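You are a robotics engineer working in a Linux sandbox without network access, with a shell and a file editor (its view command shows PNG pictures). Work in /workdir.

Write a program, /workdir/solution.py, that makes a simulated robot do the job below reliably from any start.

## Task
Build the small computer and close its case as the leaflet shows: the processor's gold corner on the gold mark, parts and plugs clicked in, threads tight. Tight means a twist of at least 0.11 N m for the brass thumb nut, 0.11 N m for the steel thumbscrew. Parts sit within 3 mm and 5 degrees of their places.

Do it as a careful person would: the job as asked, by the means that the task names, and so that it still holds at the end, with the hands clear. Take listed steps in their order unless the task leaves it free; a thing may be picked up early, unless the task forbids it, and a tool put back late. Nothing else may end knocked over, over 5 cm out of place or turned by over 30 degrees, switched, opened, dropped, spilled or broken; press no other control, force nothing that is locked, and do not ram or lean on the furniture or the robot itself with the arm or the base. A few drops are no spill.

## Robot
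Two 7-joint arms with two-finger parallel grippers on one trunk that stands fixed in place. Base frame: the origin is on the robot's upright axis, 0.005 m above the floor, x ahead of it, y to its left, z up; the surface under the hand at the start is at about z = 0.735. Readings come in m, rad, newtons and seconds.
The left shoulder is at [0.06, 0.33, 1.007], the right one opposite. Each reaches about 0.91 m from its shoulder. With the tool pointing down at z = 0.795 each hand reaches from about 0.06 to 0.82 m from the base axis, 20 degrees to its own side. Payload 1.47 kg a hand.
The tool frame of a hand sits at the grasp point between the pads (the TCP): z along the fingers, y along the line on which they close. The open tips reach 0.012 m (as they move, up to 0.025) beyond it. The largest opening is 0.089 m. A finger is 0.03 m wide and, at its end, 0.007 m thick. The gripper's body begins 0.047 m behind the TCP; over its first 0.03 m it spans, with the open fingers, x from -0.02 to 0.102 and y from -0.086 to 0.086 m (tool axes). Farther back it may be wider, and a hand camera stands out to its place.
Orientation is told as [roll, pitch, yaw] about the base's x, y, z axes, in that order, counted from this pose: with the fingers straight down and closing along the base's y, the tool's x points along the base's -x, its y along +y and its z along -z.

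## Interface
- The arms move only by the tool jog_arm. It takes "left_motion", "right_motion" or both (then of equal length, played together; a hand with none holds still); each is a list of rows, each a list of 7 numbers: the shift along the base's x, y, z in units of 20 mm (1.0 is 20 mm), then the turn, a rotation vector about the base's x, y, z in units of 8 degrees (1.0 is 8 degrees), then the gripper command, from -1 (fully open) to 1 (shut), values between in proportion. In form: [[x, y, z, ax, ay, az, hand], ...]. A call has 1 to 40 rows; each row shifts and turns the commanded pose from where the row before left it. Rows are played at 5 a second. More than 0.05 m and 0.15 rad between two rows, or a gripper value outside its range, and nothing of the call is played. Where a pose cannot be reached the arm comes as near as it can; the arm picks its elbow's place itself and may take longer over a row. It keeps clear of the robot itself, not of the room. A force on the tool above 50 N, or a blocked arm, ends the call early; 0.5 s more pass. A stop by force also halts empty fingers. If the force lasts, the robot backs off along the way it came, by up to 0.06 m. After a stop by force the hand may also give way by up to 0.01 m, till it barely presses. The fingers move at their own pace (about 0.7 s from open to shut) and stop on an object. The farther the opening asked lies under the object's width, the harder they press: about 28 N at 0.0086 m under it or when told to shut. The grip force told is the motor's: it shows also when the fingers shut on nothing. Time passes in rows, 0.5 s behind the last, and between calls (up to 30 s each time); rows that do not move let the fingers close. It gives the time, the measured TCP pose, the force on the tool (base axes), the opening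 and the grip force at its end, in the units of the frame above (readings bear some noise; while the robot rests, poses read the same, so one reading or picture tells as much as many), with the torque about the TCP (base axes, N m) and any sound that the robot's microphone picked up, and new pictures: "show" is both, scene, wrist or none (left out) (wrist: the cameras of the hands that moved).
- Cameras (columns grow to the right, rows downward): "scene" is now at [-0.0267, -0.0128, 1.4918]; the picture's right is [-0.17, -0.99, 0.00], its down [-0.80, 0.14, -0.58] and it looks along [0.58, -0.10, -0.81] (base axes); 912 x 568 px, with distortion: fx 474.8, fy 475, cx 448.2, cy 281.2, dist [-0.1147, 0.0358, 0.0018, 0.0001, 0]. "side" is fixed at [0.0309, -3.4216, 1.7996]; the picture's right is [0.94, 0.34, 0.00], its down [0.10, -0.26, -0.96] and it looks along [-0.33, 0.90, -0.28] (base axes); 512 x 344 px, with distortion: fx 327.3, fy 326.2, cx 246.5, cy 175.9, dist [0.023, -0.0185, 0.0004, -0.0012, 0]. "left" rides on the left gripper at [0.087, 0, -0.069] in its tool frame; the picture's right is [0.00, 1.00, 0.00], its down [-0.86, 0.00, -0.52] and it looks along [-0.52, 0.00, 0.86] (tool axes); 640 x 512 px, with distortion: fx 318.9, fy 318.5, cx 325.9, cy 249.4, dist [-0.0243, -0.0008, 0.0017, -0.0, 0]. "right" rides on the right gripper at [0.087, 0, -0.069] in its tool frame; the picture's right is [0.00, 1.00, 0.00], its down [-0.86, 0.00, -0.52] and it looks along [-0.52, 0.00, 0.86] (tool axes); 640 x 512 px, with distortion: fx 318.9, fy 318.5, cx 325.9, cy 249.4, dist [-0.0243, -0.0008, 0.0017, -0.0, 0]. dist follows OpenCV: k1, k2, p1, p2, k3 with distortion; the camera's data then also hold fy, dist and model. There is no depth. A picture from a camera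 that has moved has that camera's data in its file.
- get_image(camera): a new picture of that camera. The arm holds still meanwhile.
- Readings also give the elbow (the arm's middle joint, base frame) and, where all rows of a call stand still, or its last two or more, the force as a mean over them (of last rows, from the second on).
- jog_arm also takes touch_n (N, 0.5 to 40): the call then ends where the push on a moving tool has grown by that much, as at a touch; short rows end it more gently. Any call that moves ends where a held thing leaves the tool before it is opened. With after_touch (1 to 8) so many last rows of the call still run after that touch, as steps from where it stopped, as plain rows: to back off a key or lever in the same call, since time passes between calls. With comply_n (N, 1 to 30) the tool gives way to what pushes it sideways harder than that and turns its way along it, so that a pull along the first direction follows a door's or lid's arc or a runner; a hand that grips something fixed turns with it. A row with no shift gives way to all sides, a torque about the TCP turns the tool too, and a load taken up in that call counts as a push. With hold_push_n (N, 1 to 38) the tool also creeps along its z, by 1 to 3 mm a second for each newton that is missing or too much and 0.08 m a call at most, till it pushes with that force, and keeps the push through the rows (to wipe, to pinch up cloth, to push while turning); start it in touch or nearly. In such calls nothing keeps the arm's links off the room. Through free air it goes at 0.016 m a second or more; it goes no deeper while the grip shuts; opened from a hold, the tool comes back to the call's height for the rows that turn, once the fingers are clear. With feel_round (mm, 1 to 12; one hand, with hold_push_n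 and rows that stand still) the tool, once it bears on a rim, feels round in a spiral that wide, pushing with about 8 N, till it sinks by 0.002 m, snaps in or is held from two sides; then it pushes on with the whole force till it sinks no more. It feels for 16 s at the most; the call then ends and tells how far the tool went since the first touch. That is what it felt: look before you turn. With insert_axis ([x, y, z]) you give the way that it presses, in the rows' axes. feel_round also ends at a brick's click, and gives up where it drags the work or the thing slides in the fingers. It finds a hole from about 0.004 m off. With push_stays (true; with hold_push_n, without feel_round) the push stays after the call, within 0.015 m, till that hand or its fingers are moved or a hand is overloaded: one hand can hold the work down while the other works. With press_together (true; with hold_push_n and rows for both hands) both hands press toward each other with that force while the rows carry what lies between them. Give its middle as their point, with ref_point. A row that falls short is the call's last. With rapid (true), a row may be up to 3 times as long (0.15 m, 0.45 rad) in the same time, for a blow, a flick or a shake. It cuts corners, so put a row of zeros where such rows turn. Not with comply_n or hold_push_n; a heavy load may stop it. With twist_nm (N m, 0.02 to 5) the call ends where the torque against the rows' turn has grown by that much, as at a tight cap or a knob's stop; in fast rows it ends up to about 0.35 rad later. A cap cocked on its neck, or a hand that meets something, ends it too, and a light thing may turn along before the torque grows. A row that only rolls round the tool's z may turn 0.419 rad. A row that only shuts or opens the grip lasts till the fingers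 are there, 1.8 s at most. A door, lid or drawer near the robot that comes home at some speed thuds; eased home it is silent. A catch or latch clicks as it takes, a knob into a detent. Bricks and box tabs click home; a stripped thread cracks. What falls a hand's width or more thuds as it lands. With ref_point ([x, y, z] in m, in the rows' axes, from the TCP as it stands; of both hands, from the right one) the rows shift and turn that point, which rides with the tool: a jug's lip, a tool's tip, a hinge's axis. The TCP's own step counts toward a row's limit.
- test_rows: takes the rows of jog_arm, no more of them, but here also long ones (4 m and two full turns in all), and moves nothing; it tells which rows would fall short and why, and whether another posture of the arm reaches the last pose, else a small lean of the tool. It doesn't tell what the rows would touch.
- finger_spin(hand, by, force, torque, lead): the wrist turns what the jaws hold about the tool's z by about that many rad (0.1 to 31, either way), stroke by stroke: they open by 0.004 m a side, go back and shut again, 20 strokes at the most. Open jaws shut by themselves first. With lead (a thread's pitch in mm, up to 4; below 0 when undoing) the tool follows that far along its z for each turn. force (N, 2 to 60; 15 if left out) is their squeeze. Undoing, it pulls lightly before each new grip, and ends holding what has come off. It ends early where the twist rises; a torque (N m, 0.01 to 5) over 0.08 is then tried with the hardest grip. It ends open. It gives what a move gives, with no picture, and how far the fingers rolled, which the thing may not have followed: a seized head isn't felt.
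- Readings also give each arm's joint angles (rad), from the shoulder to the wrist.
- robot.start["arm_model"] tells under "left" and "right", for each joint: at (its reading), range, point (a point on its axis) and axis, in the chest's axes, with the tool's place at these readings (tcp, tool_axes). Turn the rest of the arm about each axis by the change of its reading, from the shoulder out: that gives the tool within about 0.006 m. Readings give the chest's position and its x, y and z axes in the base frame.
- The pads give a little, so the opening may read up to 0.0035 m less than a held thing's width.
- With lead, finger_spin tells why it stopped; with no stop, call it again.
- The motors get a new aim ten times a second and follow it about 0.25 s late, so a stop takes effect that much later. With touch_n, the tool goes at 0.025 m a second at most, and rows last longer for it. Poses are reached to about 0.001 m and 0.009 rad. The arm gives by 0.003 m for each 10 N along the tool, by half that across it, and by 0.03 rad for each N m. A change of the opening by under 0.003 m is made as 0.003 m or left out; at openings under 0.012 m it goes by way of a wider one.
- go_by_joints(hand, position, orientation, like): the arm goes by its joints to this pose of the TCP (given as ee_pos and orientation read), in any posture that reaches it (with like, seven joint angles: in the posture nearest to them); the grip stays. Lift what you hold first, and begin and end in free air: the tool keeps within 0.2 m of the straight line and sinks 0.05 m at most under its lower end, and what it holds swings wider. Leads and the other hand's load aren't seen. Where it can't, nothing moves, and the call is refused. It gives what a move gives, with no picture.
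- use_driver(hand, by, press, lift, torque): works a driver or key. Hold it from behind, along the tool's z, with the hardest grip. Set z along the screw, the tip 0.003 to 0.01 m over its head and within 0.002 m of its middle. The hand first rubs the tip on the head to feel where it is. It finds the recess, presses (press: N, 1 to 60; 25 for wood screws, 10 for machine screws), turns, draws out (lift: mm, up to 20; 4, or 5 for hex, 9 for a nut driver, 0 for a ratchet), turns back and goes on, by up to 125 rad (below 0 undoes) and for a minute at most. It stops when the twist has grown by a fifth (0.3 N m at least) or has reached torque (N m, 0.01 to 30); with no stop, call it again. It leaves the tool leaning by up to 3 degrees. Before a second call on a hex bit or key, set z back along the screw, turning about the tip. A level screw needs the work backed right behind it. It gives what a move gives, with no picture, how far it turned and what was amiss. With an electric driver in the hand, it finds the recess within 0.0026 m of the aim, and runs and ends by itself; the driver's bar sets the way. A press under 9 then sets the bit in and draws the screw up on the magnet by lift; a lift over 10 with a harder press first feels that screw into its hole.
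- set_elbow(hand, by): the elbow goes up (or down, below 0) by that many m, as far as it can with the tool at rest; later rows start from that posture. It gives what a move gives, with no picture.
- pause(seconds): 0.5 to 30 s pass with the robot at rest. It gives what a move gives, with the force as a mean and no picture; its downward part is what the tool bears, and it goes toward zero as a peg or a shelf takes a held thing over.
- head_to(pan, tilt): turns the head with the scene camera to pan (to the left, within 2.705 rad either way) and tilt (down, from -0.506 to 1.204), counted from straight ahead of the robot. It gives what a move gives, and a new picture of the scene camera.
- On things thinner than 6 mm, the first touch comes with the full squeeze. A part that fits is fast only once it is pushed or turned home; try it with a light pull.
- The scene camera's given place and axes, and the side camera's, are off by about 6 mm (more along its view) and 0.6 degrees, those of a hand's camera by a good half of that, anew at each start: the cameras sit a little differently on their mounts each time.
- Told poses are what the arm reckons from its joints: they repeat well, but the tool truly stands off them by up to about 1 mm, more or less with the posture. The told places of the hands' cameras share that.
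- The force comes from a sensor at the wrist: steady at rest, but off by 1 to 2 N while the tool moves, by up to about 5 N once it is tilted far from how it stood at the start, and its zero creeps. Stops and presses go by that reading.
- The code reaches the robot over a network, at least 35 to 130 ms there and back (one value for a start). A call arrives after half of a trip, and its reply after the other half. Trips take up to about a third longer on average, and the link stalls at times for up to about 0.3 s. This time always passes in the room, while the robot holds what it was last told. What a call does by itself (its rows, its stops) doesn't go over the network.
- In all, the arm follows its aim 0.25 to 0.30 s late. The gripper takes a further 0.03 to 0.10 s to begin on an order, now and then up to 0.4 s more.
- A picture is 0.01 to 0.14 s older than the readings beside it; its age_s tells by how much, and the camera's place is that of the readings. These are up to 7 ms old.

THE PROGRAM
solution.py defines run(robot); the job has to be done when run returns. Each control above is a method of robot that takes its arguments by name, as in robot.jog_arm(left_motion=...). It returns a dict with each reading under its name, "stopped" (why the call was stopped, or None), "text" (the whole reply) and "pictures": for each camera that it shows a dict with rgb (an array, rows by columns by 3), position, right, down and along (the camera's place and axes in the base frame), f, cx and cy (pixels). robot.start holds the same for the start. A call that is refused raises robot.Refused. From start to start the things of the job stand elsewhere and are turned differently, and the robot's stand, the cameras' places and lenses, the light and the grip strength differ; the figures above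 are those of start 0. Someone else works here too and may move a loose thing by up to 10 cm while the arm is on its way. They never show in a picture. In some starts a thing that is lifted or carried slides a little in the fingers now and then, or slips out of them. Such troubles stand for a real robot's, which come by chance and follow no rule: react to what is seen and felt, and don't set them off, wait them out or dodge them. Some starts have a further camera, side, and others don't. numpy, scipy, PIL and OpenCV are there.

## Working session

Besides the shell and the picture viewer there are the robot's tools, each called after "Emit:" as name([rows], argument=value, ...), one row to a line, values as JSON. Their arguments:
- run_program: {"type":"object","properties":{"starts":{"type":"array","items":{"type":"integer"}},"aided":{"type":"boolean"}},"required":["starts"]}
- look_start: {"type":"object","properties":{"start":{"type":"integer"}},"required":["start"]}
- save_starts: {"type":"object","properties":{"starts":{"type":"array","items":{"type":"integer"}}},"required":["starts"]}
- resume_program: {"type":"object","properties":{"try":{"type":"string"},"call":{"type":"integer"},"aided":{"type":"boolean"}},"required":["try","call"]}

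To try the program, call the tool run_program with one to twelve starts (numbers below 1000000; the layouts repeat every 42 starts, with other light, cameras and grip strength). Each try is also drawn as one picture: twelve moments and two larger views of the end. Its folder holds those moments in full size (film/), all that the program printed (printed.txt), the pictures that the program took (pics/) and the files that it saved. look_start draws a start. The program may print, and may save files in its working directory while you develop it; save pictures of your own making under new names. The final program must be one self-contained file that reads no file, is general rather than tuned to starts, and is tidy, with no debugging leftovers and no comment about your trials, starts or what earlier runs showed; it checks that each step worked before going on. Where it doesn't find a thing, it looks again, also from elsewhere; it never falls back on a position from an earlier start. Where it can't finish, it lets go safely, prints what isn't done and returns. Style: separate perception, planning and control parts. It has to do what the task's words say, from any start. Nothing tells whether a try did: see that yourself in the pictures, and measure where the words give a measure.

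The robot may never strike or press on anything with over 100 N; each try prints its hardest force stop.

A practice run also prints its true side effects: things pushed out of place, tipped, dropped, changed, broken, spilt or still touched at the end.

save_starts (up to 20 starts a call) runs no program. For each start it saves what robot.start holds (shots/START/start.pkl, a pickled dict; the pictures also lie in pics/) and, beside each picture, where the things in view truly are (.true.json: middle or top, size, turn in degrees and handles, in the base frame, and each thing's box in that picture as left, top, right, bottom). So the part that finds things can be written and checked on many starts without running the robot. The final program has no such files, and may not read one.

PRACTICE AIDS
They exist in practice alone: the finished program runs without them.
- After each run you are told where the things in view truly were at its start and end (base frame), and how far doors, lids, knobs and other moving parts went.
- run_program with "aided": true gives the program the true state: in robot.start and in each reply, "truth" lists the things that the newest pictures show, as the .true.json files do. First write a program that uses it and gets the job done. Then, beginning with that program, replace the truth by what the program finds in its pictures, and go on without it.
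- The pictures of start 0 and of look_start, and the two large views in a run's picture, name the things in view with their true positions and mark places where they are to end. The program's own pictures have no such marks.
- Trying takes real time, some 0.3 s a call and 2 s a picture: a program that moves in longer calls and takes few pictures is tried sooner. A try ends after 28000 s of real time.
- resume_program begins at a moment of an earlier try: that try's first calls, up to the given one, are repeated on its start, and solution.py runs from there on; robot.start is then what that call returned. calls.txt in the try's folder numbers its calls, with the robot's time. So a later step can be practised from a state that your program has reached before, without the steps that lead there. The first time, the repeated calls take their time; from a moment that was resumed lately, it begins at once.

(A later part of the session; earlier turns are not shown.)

```bash
cd /workdir && ls && wc -l src/*.py dev/*
```

```text
build.sh
dev
old
pics
runs
shots
solution.py
src
start0
    98 src/a_geometry.py
   147 src/b_solids.py
    34 src/c0_gripper.py
   101 src/c1_shapes.py
    93 src/c2_parts.py
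   206 src/d_vision.py
   106 src/e_detect.py
   141 src/f_scene.py
    78 src/k_kinematics.py
   110 src/m_paths.py
   192 src/n_grasps.py
   120 src/r_hand.py
   224 src/s_skills.py
     0 dev/C0.pkl
    74 dev/ba.py
    20 dev/base0.py
    89 dev/collect1.py
    43 dev/collect2.py
    19 dev/devlog.py
     3 dev/dry.sh
    13 dev/exp.py
    40 dev/fake.py
    20 dev/fits.py
    29 dev/lab.py
    39 dev/m_case.txt
    39 dev/m_case2.txt
    41 dev/meas.py
     4 dev/rep.py
     3 dev/show.sh
     6 dev/sum_survey.py
     3 dev/t_dry.py
    12 dev/t_grips.py
    14 dev/t_survey.py
    32 dev/tools.py
    37 dev/tune.py
    28 dev/tune_parts.out
    35 dev/tune_parts.py
  2293 total
```

```bash
cd /workdir && cat src/a_geometry.py src/b_solids.py src/c0_gripper.py
```

```text
import copy
import functools
import itertools
from dataclasses import dataclass

import cv2
import numpy as np
from scipy import ndimage
from scipy.optimize import least_squares
from scipy.sparse.csgraph import dijkstra
from scipy.spatial.distance import cdist
from scipy.spatial.transform import Rotation

MM = 1e-3
DEG = np.pi / 180
X, Y, Z = np.eye(3)


# ======================================================================================
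# Geometry: poses are 4 x 4 matrices, lengths are in metres
# ======================================================================================

def unit(v):
    return v / np.maximum(np.linalg.norm(v, axis=-1, keepdims=True), 1e-12)


def wrap(angle):
    return (angle + np.pi) % (2 * np.pi) - np.pi


def pose(rotation=None, position=(0, 0, 0)):
    T = np.eye(4)
    if rotation is not None:
        T[:3, :3] = rotation
    T[:3, 3] = position
    return T


def shift(x=0.0, y=0.0, z=0.0):
    return pose(position=(x, y, z))


def shift_mm(x=0.0, y=0.0, z=0.0):
    return shift(x * MM, y * MM, z * MM)


def turn(rotvec):
    return pose(cv2.Rodrigues(np.asarray(rotvec, float))[0])


def inverse(T):
    return pose(T[:3, :3].T, -T[:3, :3].T @ T[:3, 3])


def apply(T, points):
    """Points moved by a pose, or by each of an array of poses."""
    return np.asarray(points) @ np.swapaxes(T[..., :3, :3], -1, -2) + (T[:3, 3] if T.ndim == 2 else T[:, None, :3, 3])


def rotvec_of(T):
    return Rotation.from_matrix(T[:3, :3]).as_rotvec()


def yaw_of(T):
    return np.arctan2(T[1, 0], T[0, 0])


def flat_pose(x, y, z, yaw):
    return shift(x, y, z) @ turn(Z * yaw)


def gap(A, B):
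    """Distance and angle between two poses."""
    return np.linalg.norm(A[:3, 3] - B[:3, 3]), np.linalg.norm(rotvec_of(inverse(A) @ B))


def axis_rotations(axis, angles):
    """One rotation matrix about the axis for each angle."""
    K = np.cross(np.eye(3), axis)
    angles = np.asarray(angles)[..., None, None]
    return np.eye(3) + np.sin(angles) * K + (1 - np.cos(angles)) * (K @ K)


def angle_about(axis, a, b):
    """The angle about the axis that turns a toward b."""
    return np.arctan2(np.cross(a, b) @ axis, np.sum(a * b, -1) - (a @ axis) * (b @ axis))


def facing(along, toward, position=(0, 0, 0)):
    """The pose whose z is `along` and whose x leans to `toward`."""
    z = unit(np.asarray(along, float))
    y = unit(np.cross(z, toward))
    return pose(np.array([np.cross(y, z), y, z]).T, position)


def bearing(azimuth, tilt=90):
    """The direction that leans from straight up toward an azimuth, both in degrees."""
    return (turn(Z * azimuth * DEG) @ turn(Y * tilt * DEG))[:3, 2]
@dataclass
class Solid:
    """A box, or a cylinder along its own z. Only sharp ones are fitted; only hard ones collide."""
    T: np.ndarray
    half: np.ndarray
    colour: tuple
    round: bool = False
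    sharp: bool = True
    hard: bool = True


def span(middle, size):
    return middle - size / 2, middle + size / 2


def box(x, y, z, colour, **flags):
    """A box from its extents in mm; a single number is a size about zero."""
    low, high = np.array([span(0, e) if np.isscalar(e) else sorted(e) for e in (x, y, z)]).T * MM
    return [Solid(shift(*(low + high) / 2), (high - low) / 2, colour, **flags)]


def rod(x, y, z, diameter, colour, **flags):
    return box(span(x, diameter), span(y, diameter), z, colour, round=True, **flags)


def well(x, y, z, wall, colour, **flags):
    """Four walls round an opening."""
    wide = (y[0] - wall, y[1] + wall)
    return (box((x[0] - wall, x[0]), wide, z, colour, **flags) + box((x[1], x[1] + wall), wide, z, colour, **flags)
            + box(x, (wide[0], y[0]), z, colour, **flags) + box(x, (y[1], wide[1]), z, colour, **flags))


def moved(T, solids):
    return [Solid(T @ s.T, s.half, s.colour, s.round, s.sharp, s.hard) for s in solids]


class Shape:
    """A set of solids, held as arrays for casting rays and measuring clearances."""
    FIELDS = ("T", "half", "colour", "round", "sharp", "hard")
    CORNERS = np.array(list(itertools.product((-1, 1), repeat=3)))

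    def __init__(self, T, half, colour, is_round, sharp, hard):
        self.T, self.half, self.colour, self.round, self.sharp, self.hard = T, half, colour, is_round, sharp, hard
        self.R, self.centre, self.radius = T[:, :3, :3], T[:, :3, 3], np.linalg.norm(half, axis=1)

    @classmethod
    def of(cls, *groups):
        return cls(*(np.array([getattr(s, name) for group in groups for s in group]) for name in cls.FIELDS))

    @classmethod
    def join(cls, shapes):
        return cls(*(np.concatenate([getattr(s, name) for s in shapes]) for name in cls.FIELDS))

    def __len__(self):
        return len(self.T)

    def __getitem__(self, which):
        return Shape(*(getattr(self, name)[which] for name in self.FIELDS))

    def at(self, T):
        return Shape(T @ self.T, self.half, self.colour, self.round, self.sharp, self.hard)

    def corners(self):
        return (np.einsum("nij,nkj->nki", self.R, self.half[:, None] * self.CORNERS) + self.centre[:, None]).reshape(-1, 3)

    def bounds(self):
        """The one box, along the frame's axes, that holds all the solids."""
        corners = self.corners() / MM
        return Shape.of(box(*zip(corners.min(0), corners.max(0)), self.colour[0], sharp=False))

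    def distance(self, points):
        """How far each point is from the nearest solid, taken as a box."""
        local = np.einsum("sji,...sj->...si", self.R, np.asarray(points)[..., None, :] - self.centre)
        beyond = np.abs(local) - self.half
        return (np.linalg.norm(np.maximum(beyond, 0), axis=-1) + np.minimum(beyond.max(-1), 0)).min(-1)

    def cast(self, origin, rays):
        """For each unit ray: the distance to the first solid, its index (-1: none) and the normal there."""
        toward = self.centre - origin
        beyond = np.sum(toward ** 2, 1) - self.radius ** 2
        ray, solid = np.nonzero(rays @ toward.T >= np.where(beyond > 0, np.sqrt(np.abs(beyond)), -np.inf))
        start, half, is_round = -np.einsum("nji,nj->ni", self.R, toward)[solid], self.half[solid], self.round[solid]
        way = np.einsum("nji,nj->ni", self.R[solid], rays[ray]) + 1e-12
        middle, extent = -start / way, half / np.abs(way)
        o, d = start[is_round, :2], way[is_round, :2]
        speed = np.sum(d * d, 1)
        nearest = -np.sum(o * d, 1) / speed
        chord = nearest ** 2 - (np.sum(o * o, 1) - half[is_round, 0] ** 2) / speed
        middle[is_round, :2] = nearest[:, None]
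        extent[is_round, :2] = (np.sign(chord) * np.sqrt(np.abs(chord)))[:, None]
        enter = middle - extent
        near = enter.max(1)
        hits = np.flatnonzero((near < (middle + extent).min(1)) & (near > 0))
        hits = hits[np.argsort(-near[hits])]
        first = np.full(len(rays), -1)
        first[ray[hits]] = hits
        found = first >= 0
        first = first[found]
        face = enter[first].argmax(1)
        local = -np.sign(way[first]) * np.eye(3)[face]
        curved = is_round[first] & (face < 2)
        local[curved] = unit((start[first] + way[first] * near[first, None]) * (1, 1, 0))[curved]
        distance, index, normal = np.full(len(rays), np.inf), np.full(len(rays), -1), np.zeros((len(rays), 3))
        distance[found], index[found] = near[first], solid[first]
        normal[found] = np.einsum("nij,nj->ni", self.R[solid[first]], local)
        return distance, index, normal

    def outline(self, eye, spacing):
        """Points on the edges of the sharp solids, spaced by an angle from the eye: place, tangent, solid."""
        points, tangents, owners = [], [], []
        for i in np.flatnonzero(self.sharp):
            half, seen_from = self.half[i], self.R[i].T @ (eye - self.centre[i])
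            step = spacing * max(np.linalg.norm(seen_from), 0.08)
            along = [(np.arange(n) + 0.5) / n * 2 - 1 if n else np.zeros(0) for n in (2 * half / step + 0.3).astype(int)]
            if self.round[i]:
                angles = np.linspace(0, 2 * np.pi, max(8, int(2 * np.pi * half[0] / step)), endpoint=False)
                grazing = np.arctan2(seen_from[1], seen_from[0]) \
                    + np.array([-1, 1]) * np.arccos(min(1, half[0] / (np.hypot(*seen_from[:2]) + 1e-9)))
                a = np.r_[angles, angles, np.repeat(grazing, len(along[2]))]
                p = np.c_[np.cos(a), np.sin(a), np.r_[np.repeat((-1, 1), len(angles)), along[2], along[2]]]
                t = np.where((np.abs(p[:, 2:]) == 1), p[:, [1, 0, 2]] * (-1, 1, 0), Z)
            else:
                axis = np.repeat(np.arange(3), [4 * len(a) for a in along])
                p = np.c_[np.repeat(np.concatenate(along), 4), np.tile(self.CORNERS[:4, 1:], (len(axis) // 4, 1))]
                p, t = np.take_along_axis(p, (np.arange(3) - axis[:, None]) % 3, 1), np.eye(3)[axis]
            points.append((p * half) @ self.R[i].T + self.centre[i])
            tangents.append(t @ self.R[i].T)
            owners.append(np.full(len(p), i))
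        return np.concatenate(points), np.concatenate(tangents), np.concatenate(owners)

    def clearance(self, other, enough=0.03):
        """A lower bound of the distance to another shape (below 0: they overlap), by separating axes."""
        offset = np.einsum("bji,abj->abi", other.R, self.centre[:, None] - other.centre)
        rough = np.linalg.norm(np.maximum(np.abs(offset) - other.half, 0), axis=2) - self.radius[:, None]
        a, b = np.nonzero((rough < enough) & self.hard[:, None] & other.hard)
        if not len(a):
            return enough
        A, B = self.R[a].transpose(0, 2, 1), other.R[b].transpose(0, 2, 1)
        axes = np.concatenate([A, B, unit(np.cross(A[:, :, None], B[:, None]).reshape(-1, 9, 3) + 1e-7)], 1)

        def extent(R, half, is_round):
            parts = np.abs(axes @ R) * half[:, None]
            return np.where(is_round[:, None], np.hypot(parts[..., 0], parts[..., 1]), parts[..., :2].sum(2)) + parts[..., 2]

        apart = np.abs(np.einsum("nki,ni->nk", axes, self.centre[a] - other.centre[b])) \
            - extent(self.R[a], self.half[a], self.round[a]) - extent(other.R[b], other.half[b], other.round[b])
        return min(enough, apart.max(1).min())
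BLACK, DARK, GREY, STEEL, WHITE = (22, 22, 22), (48, 48, 50), (135, 138, 148), (150, 150, 145), (215, 212, 200)
BOARD_GREEN, CARD_GREEN, RED, BLUE = (25, 70, 38), (30, 100, 50), (175, 35, 32), (35, 65, 150)
BRASS, ORANGE, BENCH_BLUE, ZINC = (175, 130, 45), (180, 100, 40), (125, 170, 205), (105, 108, 105)

NICKEL = (150, 142, 125)
WIDEST = 0.0888
CAMERA_ON_TOOL = facing((-0.517, 0, 0.856), Y, (0.087, 0, -0.069))


def strut(a, b, thickness, width):
    """A link of the gripper between two points (y, z) in mm."""
    a, b = np.array(a), np.array(b)
    link = box(width, np.linalg.norm(b - a) + 0.8 * thickness, thickness, DARK, sharp=False)
    return moved(shift_mm(0, *(a + b) / 2) @ turn(X * np.arctan2(*(b - a)[::-1])), link)


def tip_reach(opening):
    """How far the finger tips stand beyond the TCP: they swing on links 55 mm long."""
    return np.sqrt(0.055 ** 2 - (opening / 2 - 0.009) ** 2) - 0.0299


@functools.lru_cache(200)
def gripper_shape(opening):
    """The hand in its tool frame; the two pads come first."""
    h, t = opening / 2 / MM, tip_reach(opening) / MM
    pivot, knuckle, elbow = (h + 9.5, t - 45), (h + 26, t - 60), (48 + h - h * h / 170, -42 - 0.2 * h - h * h / 125)
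    finger = (box(31, (h, h + 6.8), (t - 39, t), DARK, sharp=False)
              + box(17, (h + 6, h + 13), (t - 42, t - 6), DARK, sharp=False)
              + strut(pivot, knuckle, 14, 17) + strut(knuckle, elbow, 12, 14) + strut(pivot, (20, -76), 13, 27))
    body = (box((-24, 31), 102, (-75, -48), WHITE, sharp=False) + box(78, 106, (-150, -75), WHITE, sharp=False)
            + rod(0, 0, (-250, -150), 90, WHITE, sharp=False))
    camera = box(29, 30, 29, DARK, sharp=False) + box((-70, 0), 14, 14, DARK, sharp=False)
    fingers = [solid for pair in zip(finger, moved(turn(Z * np.pi), finger)) for solid in pair]
    return Shape.of(fingers, body, moved(shift_mm(94, 0, -82) @ turn(Y * -31 * DEG), camera))
```

```bash
cd /workdir && cat src/c1_shapes.py src/c2_parts.py
```

```text
def spot(x, y, z, diameter, colour=BLACK):
    """A hole or print on a level face."""
    return rod(x, y, (z, z + 0.05), diameter, colour, hard=False)


def case_shape():
    """The open case with its board: x toward the rear wall, y to the left, z up from the bench."""
    frame = (box(235, (-171.4, 172.4), (0, 5), DARK, sharp=False) + box((115, 116.5), (-169, 170), (5, 122), GREY)
             + box((-113, -111), (-168.3, 169.5), (5, 28), GREY) + box((-111, 115), (167.5, 169.5), (5, 28), GREY)
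             + box((-111, 115), (-168.3, -166.3), (5, 28), GREY) + box((-10, 115), (-162.8, -82.2), (5, 45.3), STEEL)
             + well(span(98.3, 26), span(28, 61), (46, 74), 1.8, BLACK))
    for x, y in SCREW_PLACES:
        frame += box((96, 115), span(y, 16), (111, 122), GREY) + spot(x, y, 122, 4.6)
    for x, y in BAY_PLACES:
        frame += well(span(x, 8.6), span(y, 71.6), (5, 48), 1.7, ZINC)
    for x in (53.3, -21.2):
        frame += box(span(x, 12), (-81.5, -68.5), (5, 25.4), BLACK, sharp=False)
    for y in (146.5, 106.5):
        frame += box((106, 115), span(y, 15), (16, 24), GREY)
    board = box((-102, 110), (-61, 164.8), (14.4, 16), BOARD_GREEN) + box(span(-3, 48), span(54, 48), (16, 21.7), WHITE)
    for k, side in itertools.product(range(4), (-1, 1)):
        board += moved(shift_mm(-3, 54) @ turn(Z * k * np.pi / 2), box((20.6, 23.8), span(side * 16.5, 7), (21.7, 24.9), WHITE))
    for x, y in STUD_PLACES:
        board += rod(x, y, (16, 28), 9, STEEL) + rod(x, y, (28, 40.6), 4, STEEL)
    for x in np.linspace(-28, 26, 7):
        board += rod(x, 94, (16, 23.4), 6.1, STEEL)
    for y in (2, -22):
        board += box(span(-3, 138.4), span(y, 6.5), (16, 22), BLACK)
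        board += box(span(-70, 8), span(y, 6.4), (22, 33.3), WHITE) + box(span(64, 8), span(y, 6.4), (22, 33.3), WHITE)
    for y, top in (((50, 68), 42.5), ((28, 44), 33.4), ((6, 22), 44.3), ((-32, -2), 29.3)):
        board += box((86, 115), y, (16, top), STEEL)
    board += (well(span(-60, 32.8), span(130, 32.8), (16, 20.3), 1.9, BLACK) + box(span(-60, 22), span(130, 22), (16, 17), STEEL)
              + well(span(-85, 3.8), span(77, 20.8), (16, 23.7), 1.6, BLACK)
              + well(span(22, 50.8), span(-49, 9.8), (16, 23.4), 1.7, WHITE) + well(span(-60, 14.6), span(-49, 5.4), (16, 23), 1.5, RED)
              + well(span(60, 36.4), span(151, 3), (16, 24.3), 2.2, WHITE) + well(span(60, 22.4), span(111, 3), (16, 24.3), 2.2, WHITE))
    return Shape.of(frame, board)


def tray_shape():
    """The tray, from the middle of the processor's stand; its block has holes for nuts and screws."""
    return Shape.of(box(44, (-277, 33), (0, 4), GREY), box(30, (-272, -97), (4, TRAY_TOP), GREY), box(29, 29, (4, 16), GREY),
                    well(span(0, 4), span(-57, 21), (4, 13.5), 2.8, GREY),
                    *(spot(0, y, TRAY_TOP, 9) for y in NUT_HOLES), *(spot(0, y, TRAY_TOP, 4.2) for y in SCREW_HOLES))


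def card_rack_shape():
    solids = box(152, (-92, 86), (0, 4), GREY)
    for y in (63, 25):
        solids += box(100, span(y, 8), (4, 9), GREY, sharp=False)
    for y in (-14, -60):
        solids += box((-54, 48), span(y, 8), (4, 13), GREY, sharp=False) + box((-54, -45), span(y, 8), (4, 25), GREY, sharp=False)
    return Shape.of(solids)


def card_shape(colour, port_colour, tab):
    return Shape.of(box((-51.5, 50.6), 1.6, (8.5, 64.3), colour), box(span(-2, tab), 1.6, (0, 8.5), BRASS, sharp=False),
                    box((50.6, 51.6), (-16, 2), (8, 76), STEEL), box((32.6, 50.6), (-13.8, -0.8), (16, 56), port_colour),
                    box(span(-13.5, 16.2), (-2.3, -0.8), span(38, 16), BLACK))


def fan_shape():
    """The case fan, upright, with the struts of its hub toward +x."""
    face = spot(0, 0, 12.5, 56.6, (40, 65, 100)) + rod(0, 0, (12.5, 12.6), 25.2, WHITE, hard=False)
    for x, y in itertools.product((-25, 25), repeat=2):
        face += spot(x, y, 12.5, 4.1, DARK)
    struts = box(57, 3.4, (12.5, 12.6), WHITE, hard=False) + box(3.4, 57, (12.5, 12.6), WHITE, hard=False)
    return Shape.of(box(25, 60, (0, 60), WHITE), moved(shift_mm(z=30) @ turn(Y * np.pi / 2), face + struts),
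                    moved(shift_mm(z=30) @ turn(Y * -np.pi / 2), face))


def hood_shape():
    vents = [spot(x, y, 118.3, 5.3) for x in np.linspace(-64, 44, 13) for y in np.linspace(88, 142, 7)]
    handle = (70, 68, 62)
    return Shape.of(box(236, 346, (0, 118.3), DARK), box(span(-10, 17.4), 109, (140, 151.5), handle),
                    *(box(span(-10, 17.4), span(y, 11), (118.3, 140), handle) for y in (-49, 49)), *vents)


STUD_PLACES, SCREW_PLACES = ((41, 54), (-47, 54)), ((104, 80), (104, -79))
BAY_PLACES = ((-32.2, -123), (-62.2, -123), (-92.2, -123))
TRAY_TOP, NUT_HOLES, SCREW_HOLES = 17, (-117, -162), (-207, -252)

CASE, TRAY, CARD_RACK, HOOD, FAN = case_shape(), tray_shape(), card_rack_shape(), hood_shape(), fan_shape()
CASE_BULK = Shape.of(box(235, 345, (0, 50), GREY), box((83, 117), 340, (0, 122), GREY), box((-40, 83), (-165, -50), (0, 85), GREY))
BENCH = Shape.of(box((0, 710), (-1247, 0), (-30, 0), BENCH_BLUE))
WALLS = Shape.of(box(4000, (22, 500), (-700, 1500), WHITE), box((720, 1200), 4000, (-700, 1500), WHITE))
TRUNK = Shape.of(box((-100, 200), 940, (700, 745), DARK), box((-160, 0), 150, (700, 1560), DARK))
LEAFLET = Shape.of(moved(turn(Y * 30 * DEG), box((0, 2), 420, (0, 297), WHITE)))
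FLOOR = Shape.of(box(9000, 9000, (-20, 0), (150, 140, 115), sharp=False))
DISK_RACK = Shape.of(box(116, 90, (0, 4), GREY), *(well(span(x, 8), span(0, 71.2), (4, 29.4), 2.7, GREY) for x in (-40, 0, 40)))
PROCESSOR = Shape.of(box(40, 40, (0, 1.9), CARD_GREEN), box(37, 37, (1.9, 4.8), (185, 182, 185)))
COOLER = Shape.of(box(58, 57, (3, 25.5), ZINC), box(58, 58, (25.5, 39.8), BLACK), box(36, 36, (0, 3), ORANGE, sharp=False),
                  box(106, 16, (1.5, 3.2), STEEL), spot(44, 0, 3.2, 5), spot(-44, 0, 3.2, 5), spot(0, 0, 39.8, 22, DARK))
HEAT_SINK = Shape.of(box(32, 32, (0, 4), ORANGE), *(box(32, span(y, 1.4), (4, 19.7), ORANGE) for y in np.linspace(-15.3, 15.3, 8)))
NUT = Shape.of(rod(0, 0, (0, 38.6), 8, BRASS), rod(0, 0, (38.6, 48.8), 18, BRASS))
SCREW = Shape.of(rod(0, 0, (0, 8.3), 3.5, NICKEL), rod(0, 0, (8.3, 12), 10.5, NICKEL), rod(0, 0, (12, 22), 18, NICKEL))
CELL = Shape.of(moved(shift_mm(z=10) @ turn(Y * np.pi / 2), rod(0, 0, 3.2, 20, STEEL)))
MEMORY = Shape.of(box(133, 1.4, (0, 31.5), BOARD_GREEN), box(124, 6.8, (8, 34), BLUE))
SOUND_CARD, NETWORK_CARD = card_shape((140, 35, 35), BLACK, 21), card_shape(CARD_GREEN, STEEL, 35)
DISK = Shape.of(box(7, 70, (0, 100), DARK), box(7.1, 60, (27, 95.5), (175, 172, 165), hard=False))
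POWER_PLUG = Shape.of(box(50, 9.2, (0, 7.2), BLACK), box(52, 10.6, (7.2, 29.3), DARK), rod(0, 0, (29.3, 37), 6.8, DARK))
DATA_PLUG = Shape.of(box(14, 4.9, (0, 7.2), BLACK), box(15.7, 7.6, (7.2, 29.3), RED), rod(0, 0, (29.3, 34.5), 6, RED))
@dataclass(eq=False)
class Grip:
    """A pose of the tool in a part's frame, and the part's width between the pads."""
    T: np.ndarray
    width: float
    cost: float = 0.0


@dataclass(eq=False)
class Thing:
    name: str
    shape: Shape
    tilts: tuple = ((0, 0),)
    T: np.ndarray = None

    def __post_init__(self):
        self.bounds = self.shape.bounds()
        self.middle, self.size = self.bounds.centre[0], self.bounds.radius[0]

    @property
    def placed(self):
        return self.shape.at(self.T)

    def rests(self):
        """The poses in which it lies on a level: tipped about x, then y, by each pair of degrees in `tilts`."""
        poses = [turn(Y * about_y * DEG) @ turn(X * about_x * DEG) for about_x, about_y in self.tilts]
        return [shift(z=-self.shape.at(T).corners()[:, 2].min()) @ T for T in poses]


@dataclass(eq=False)
class Part(Thing):
    seat: np.ndarray = None      # where it belongs, in the case's frame
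    depth: float = 0.0           # how far above its seat it meets the rim
    drop: float = 0.0            # how far above its seat the fingers may have to let it go
    push: float = 0.0            # the most force that it is pressed home with
    pitch: float = 0.0           # of its thread, in mm
    twins: tuple = (np.eye(4),)  # the turns that leave it looking the same
    grips: tuple = ()            # grips that can seat it
    spare_grips: tuple = ()      # grips that can only lift it
    home: tuple = None           # the thing that holds it at first, and its pose there
    meeting: np.ndarray = None   # for a plug on its lead: where it changes hands, in the case's frame
    seated: bool = False


def pinch(tips, along, closing, width, cost=0.0):
    """The two grips, one for each side of the camera, that put the finger tips at a point (mm)."""
    tcp = np.array(tips) * MM - along * tip_reach(width * MM)
    return [Grip(facing(along, side * np.cross(closing, along), tcp), width * MM, cost) for side in (1, -1)]


def turns(count, axis=Z, height=0):
    return [shift_mm(z=height) @ turn(axis * 2 * np.pi * k / count) @ shift_mm(z=-height) for k in range(count)]


def parts_in_order():
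    """The parts in the order of the leaflet."""
    processor = Part("processor", PROCESSOR, seat=shift_mm(-3, 54, 21.7), depth=3.2 * MM, push=5,
                     grips=pinch((0, 0, 2.0), -Z, Y, 38) + pinch((0, 0, 2.0), -Z, X, 38), drop=1.6 * MM, home=("tray", shift_mm(z=16)))
    cooler = Part("cooler", COOLER, seat=shift_mm(-3, 54, 26.5), depth=12.6 * MM, push=8, twins=turns(2),
                  grips=pinch((0, 0, 24), -Z, Y, 58) + pinch((0, 0, 24), -Z, X, 58, 0.3))
    nuts = [Part(f"{name} thumb nut", NUT, ((0, 82.7),), seat=shift_mm(x, y, 29.7), depth=10.9 * MM, pitch=0.7, twins=turns(12),
                 grips=pinch((0, 0, 39.5), -Z, Y, 18),
                 spare_grips=pinch((3, 0, 18), X, Y, 8) + pinch((2.5, 0, 2), bearing(0, 97.3), Y, 8, 0.3) + pinch((5, 0, 52), X, Y, 18, 0.3)
                 + [grip for y in (-11, 0, 11) for grip in pinch((2.5, y, 24.4), X, Z, 48.8, 1)])
            for name, (x, y) in zip(("rear", "front"), STUD_PLACES)]
    cell = Part("clock cell", CELL, seat=shift_mm(-85, 77, 16.5), depth=7.2 * MM, push=38, twins=turns(2),
                grips=pinch((0, 0, 11.5), -Z, X, 3.2), home=("tray", shift_mm(0, -57, 4)))
    sink = Part("heat sink", HEAT_SINK, seat=shift_mm(-60, 130, 17), depth=3.3 * MM, push=38, twins=turns(2),
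                grips=pinch((0, 0, 8), -Z, Y, 32) + pinch((0, 0, 8), -Z, X, 32, 0.1))
    memory = [Part(f"{name} memory module", MEMORY, seat=shift_mm(-3, y, 16.5), depth=17 * MM, push=38,
                   grips=pinch((0, 0, 19), -Z, Y, 6.8), home=("card holder", shift_mm(0, place, 4.5)))
              for name, y, place in (("left", 2, 25), ("right", -22, 63))]
    cards = [Part(name, shape, seat=shift_mm(62, y, 16.5), depth=7.8 * MM, push=38,
                  grips=pinch((-2, 0, 48), -Z, Y, 1.6), home=("card holder", shift_mm(0, place, 4.5)))
             for name, shape, y, place in (("sound card", SOUND_CARD, 111, -60), ("network card", NETWORK_CARD, 151, -14))]
    fan = Part("case fan", FAN, ((0, -90), (0, 90), (0, 0)), seat=shift_mm(98.3, 28, 48), depth=26 * MM, push=38, twins=turns(4, X, 30),
               grips=pinch((-11, 0, 45), -bearing(180, 5), Y, 60),
               spare_grips=pinch((-2, 0, 24), -X, Y, 60) + pinch((2, 0, 24), X, Y, 60))
    plugs = [Part(name, shape, seat=shift_mm(x, -49, 16.5), depth=6.9 * MM, push=38, grips=grips, spare_grips=spare_grips,
                  home=("case", shift_mm(place, -159, height) @ turn(X * -90 * DEG)),
                  meeting=shift_mm(place - 20, -124, 67) @ turn(X * -55 * DEG))
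             for name, shape, x, place, height, grips, spare_grips in (
                 ("data plug", DATA_PLUG, -60, 6.5, 49.3, pinch((0, 0, 18), -Z, Y, 7.6), pinch((0, 2.2, 0), Y, X, 15.7)),
                 ("power plug", POWER_PLUG, 22, 57, 50.7, pinch((11, 0, 16), -Z, Y, 10.6), pinch((-24, 3.3, 14.6), Y, Z, 29.3)))]
    disks = [Part(f"{name} disk", DISK, seat=shift_mm(x, y, 6), depth=42 * MM, push=38, twins=turns(2),
                  grips=pinch((0, 0, 78), -Z, X, 7), home=("disk holder", shift_mm(place, 0, 5)))
             for name, (x, y), place in zip(("rear", "middle", "front"), BAY_PLACES, (-40, 0, 40))]
    hood = Part("hood", HOOD, seat=shift_mm(0, 0.5, 5), depth=118 * MM, push=10, grips=pinch((-10, 0, 128), -Z, X, 17.4))
    screws = [Part(f"{name} thumbscrew", SCREW, ((0, 90), (0, 59)), seat=shift_mm(x, y, 115), depth=8.3 * MM, pitch=0.8, twins=turns(12),
                   grips=[grip for z, cost in ((13.5, 0), (17.3, 0.2), (18.5, 0.8)) for grip in pinch((0, 0, z), -Z, Y, 18, cost)],
                   spare_grips=pinch((6, 0, 0.3), X, Y, 18) + pinch((4, 0, 26), X, Y, 18) + pinch((0, 0, 7), Z, Y, 3.5))
              for name, (x, y) in zip(("left", "right"), SCREW_PLACES)]
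    return [processor, cooler, *nuts, cell, sink, *memory, *cards, fan, *plugs, *disks, hood, *screws]
```

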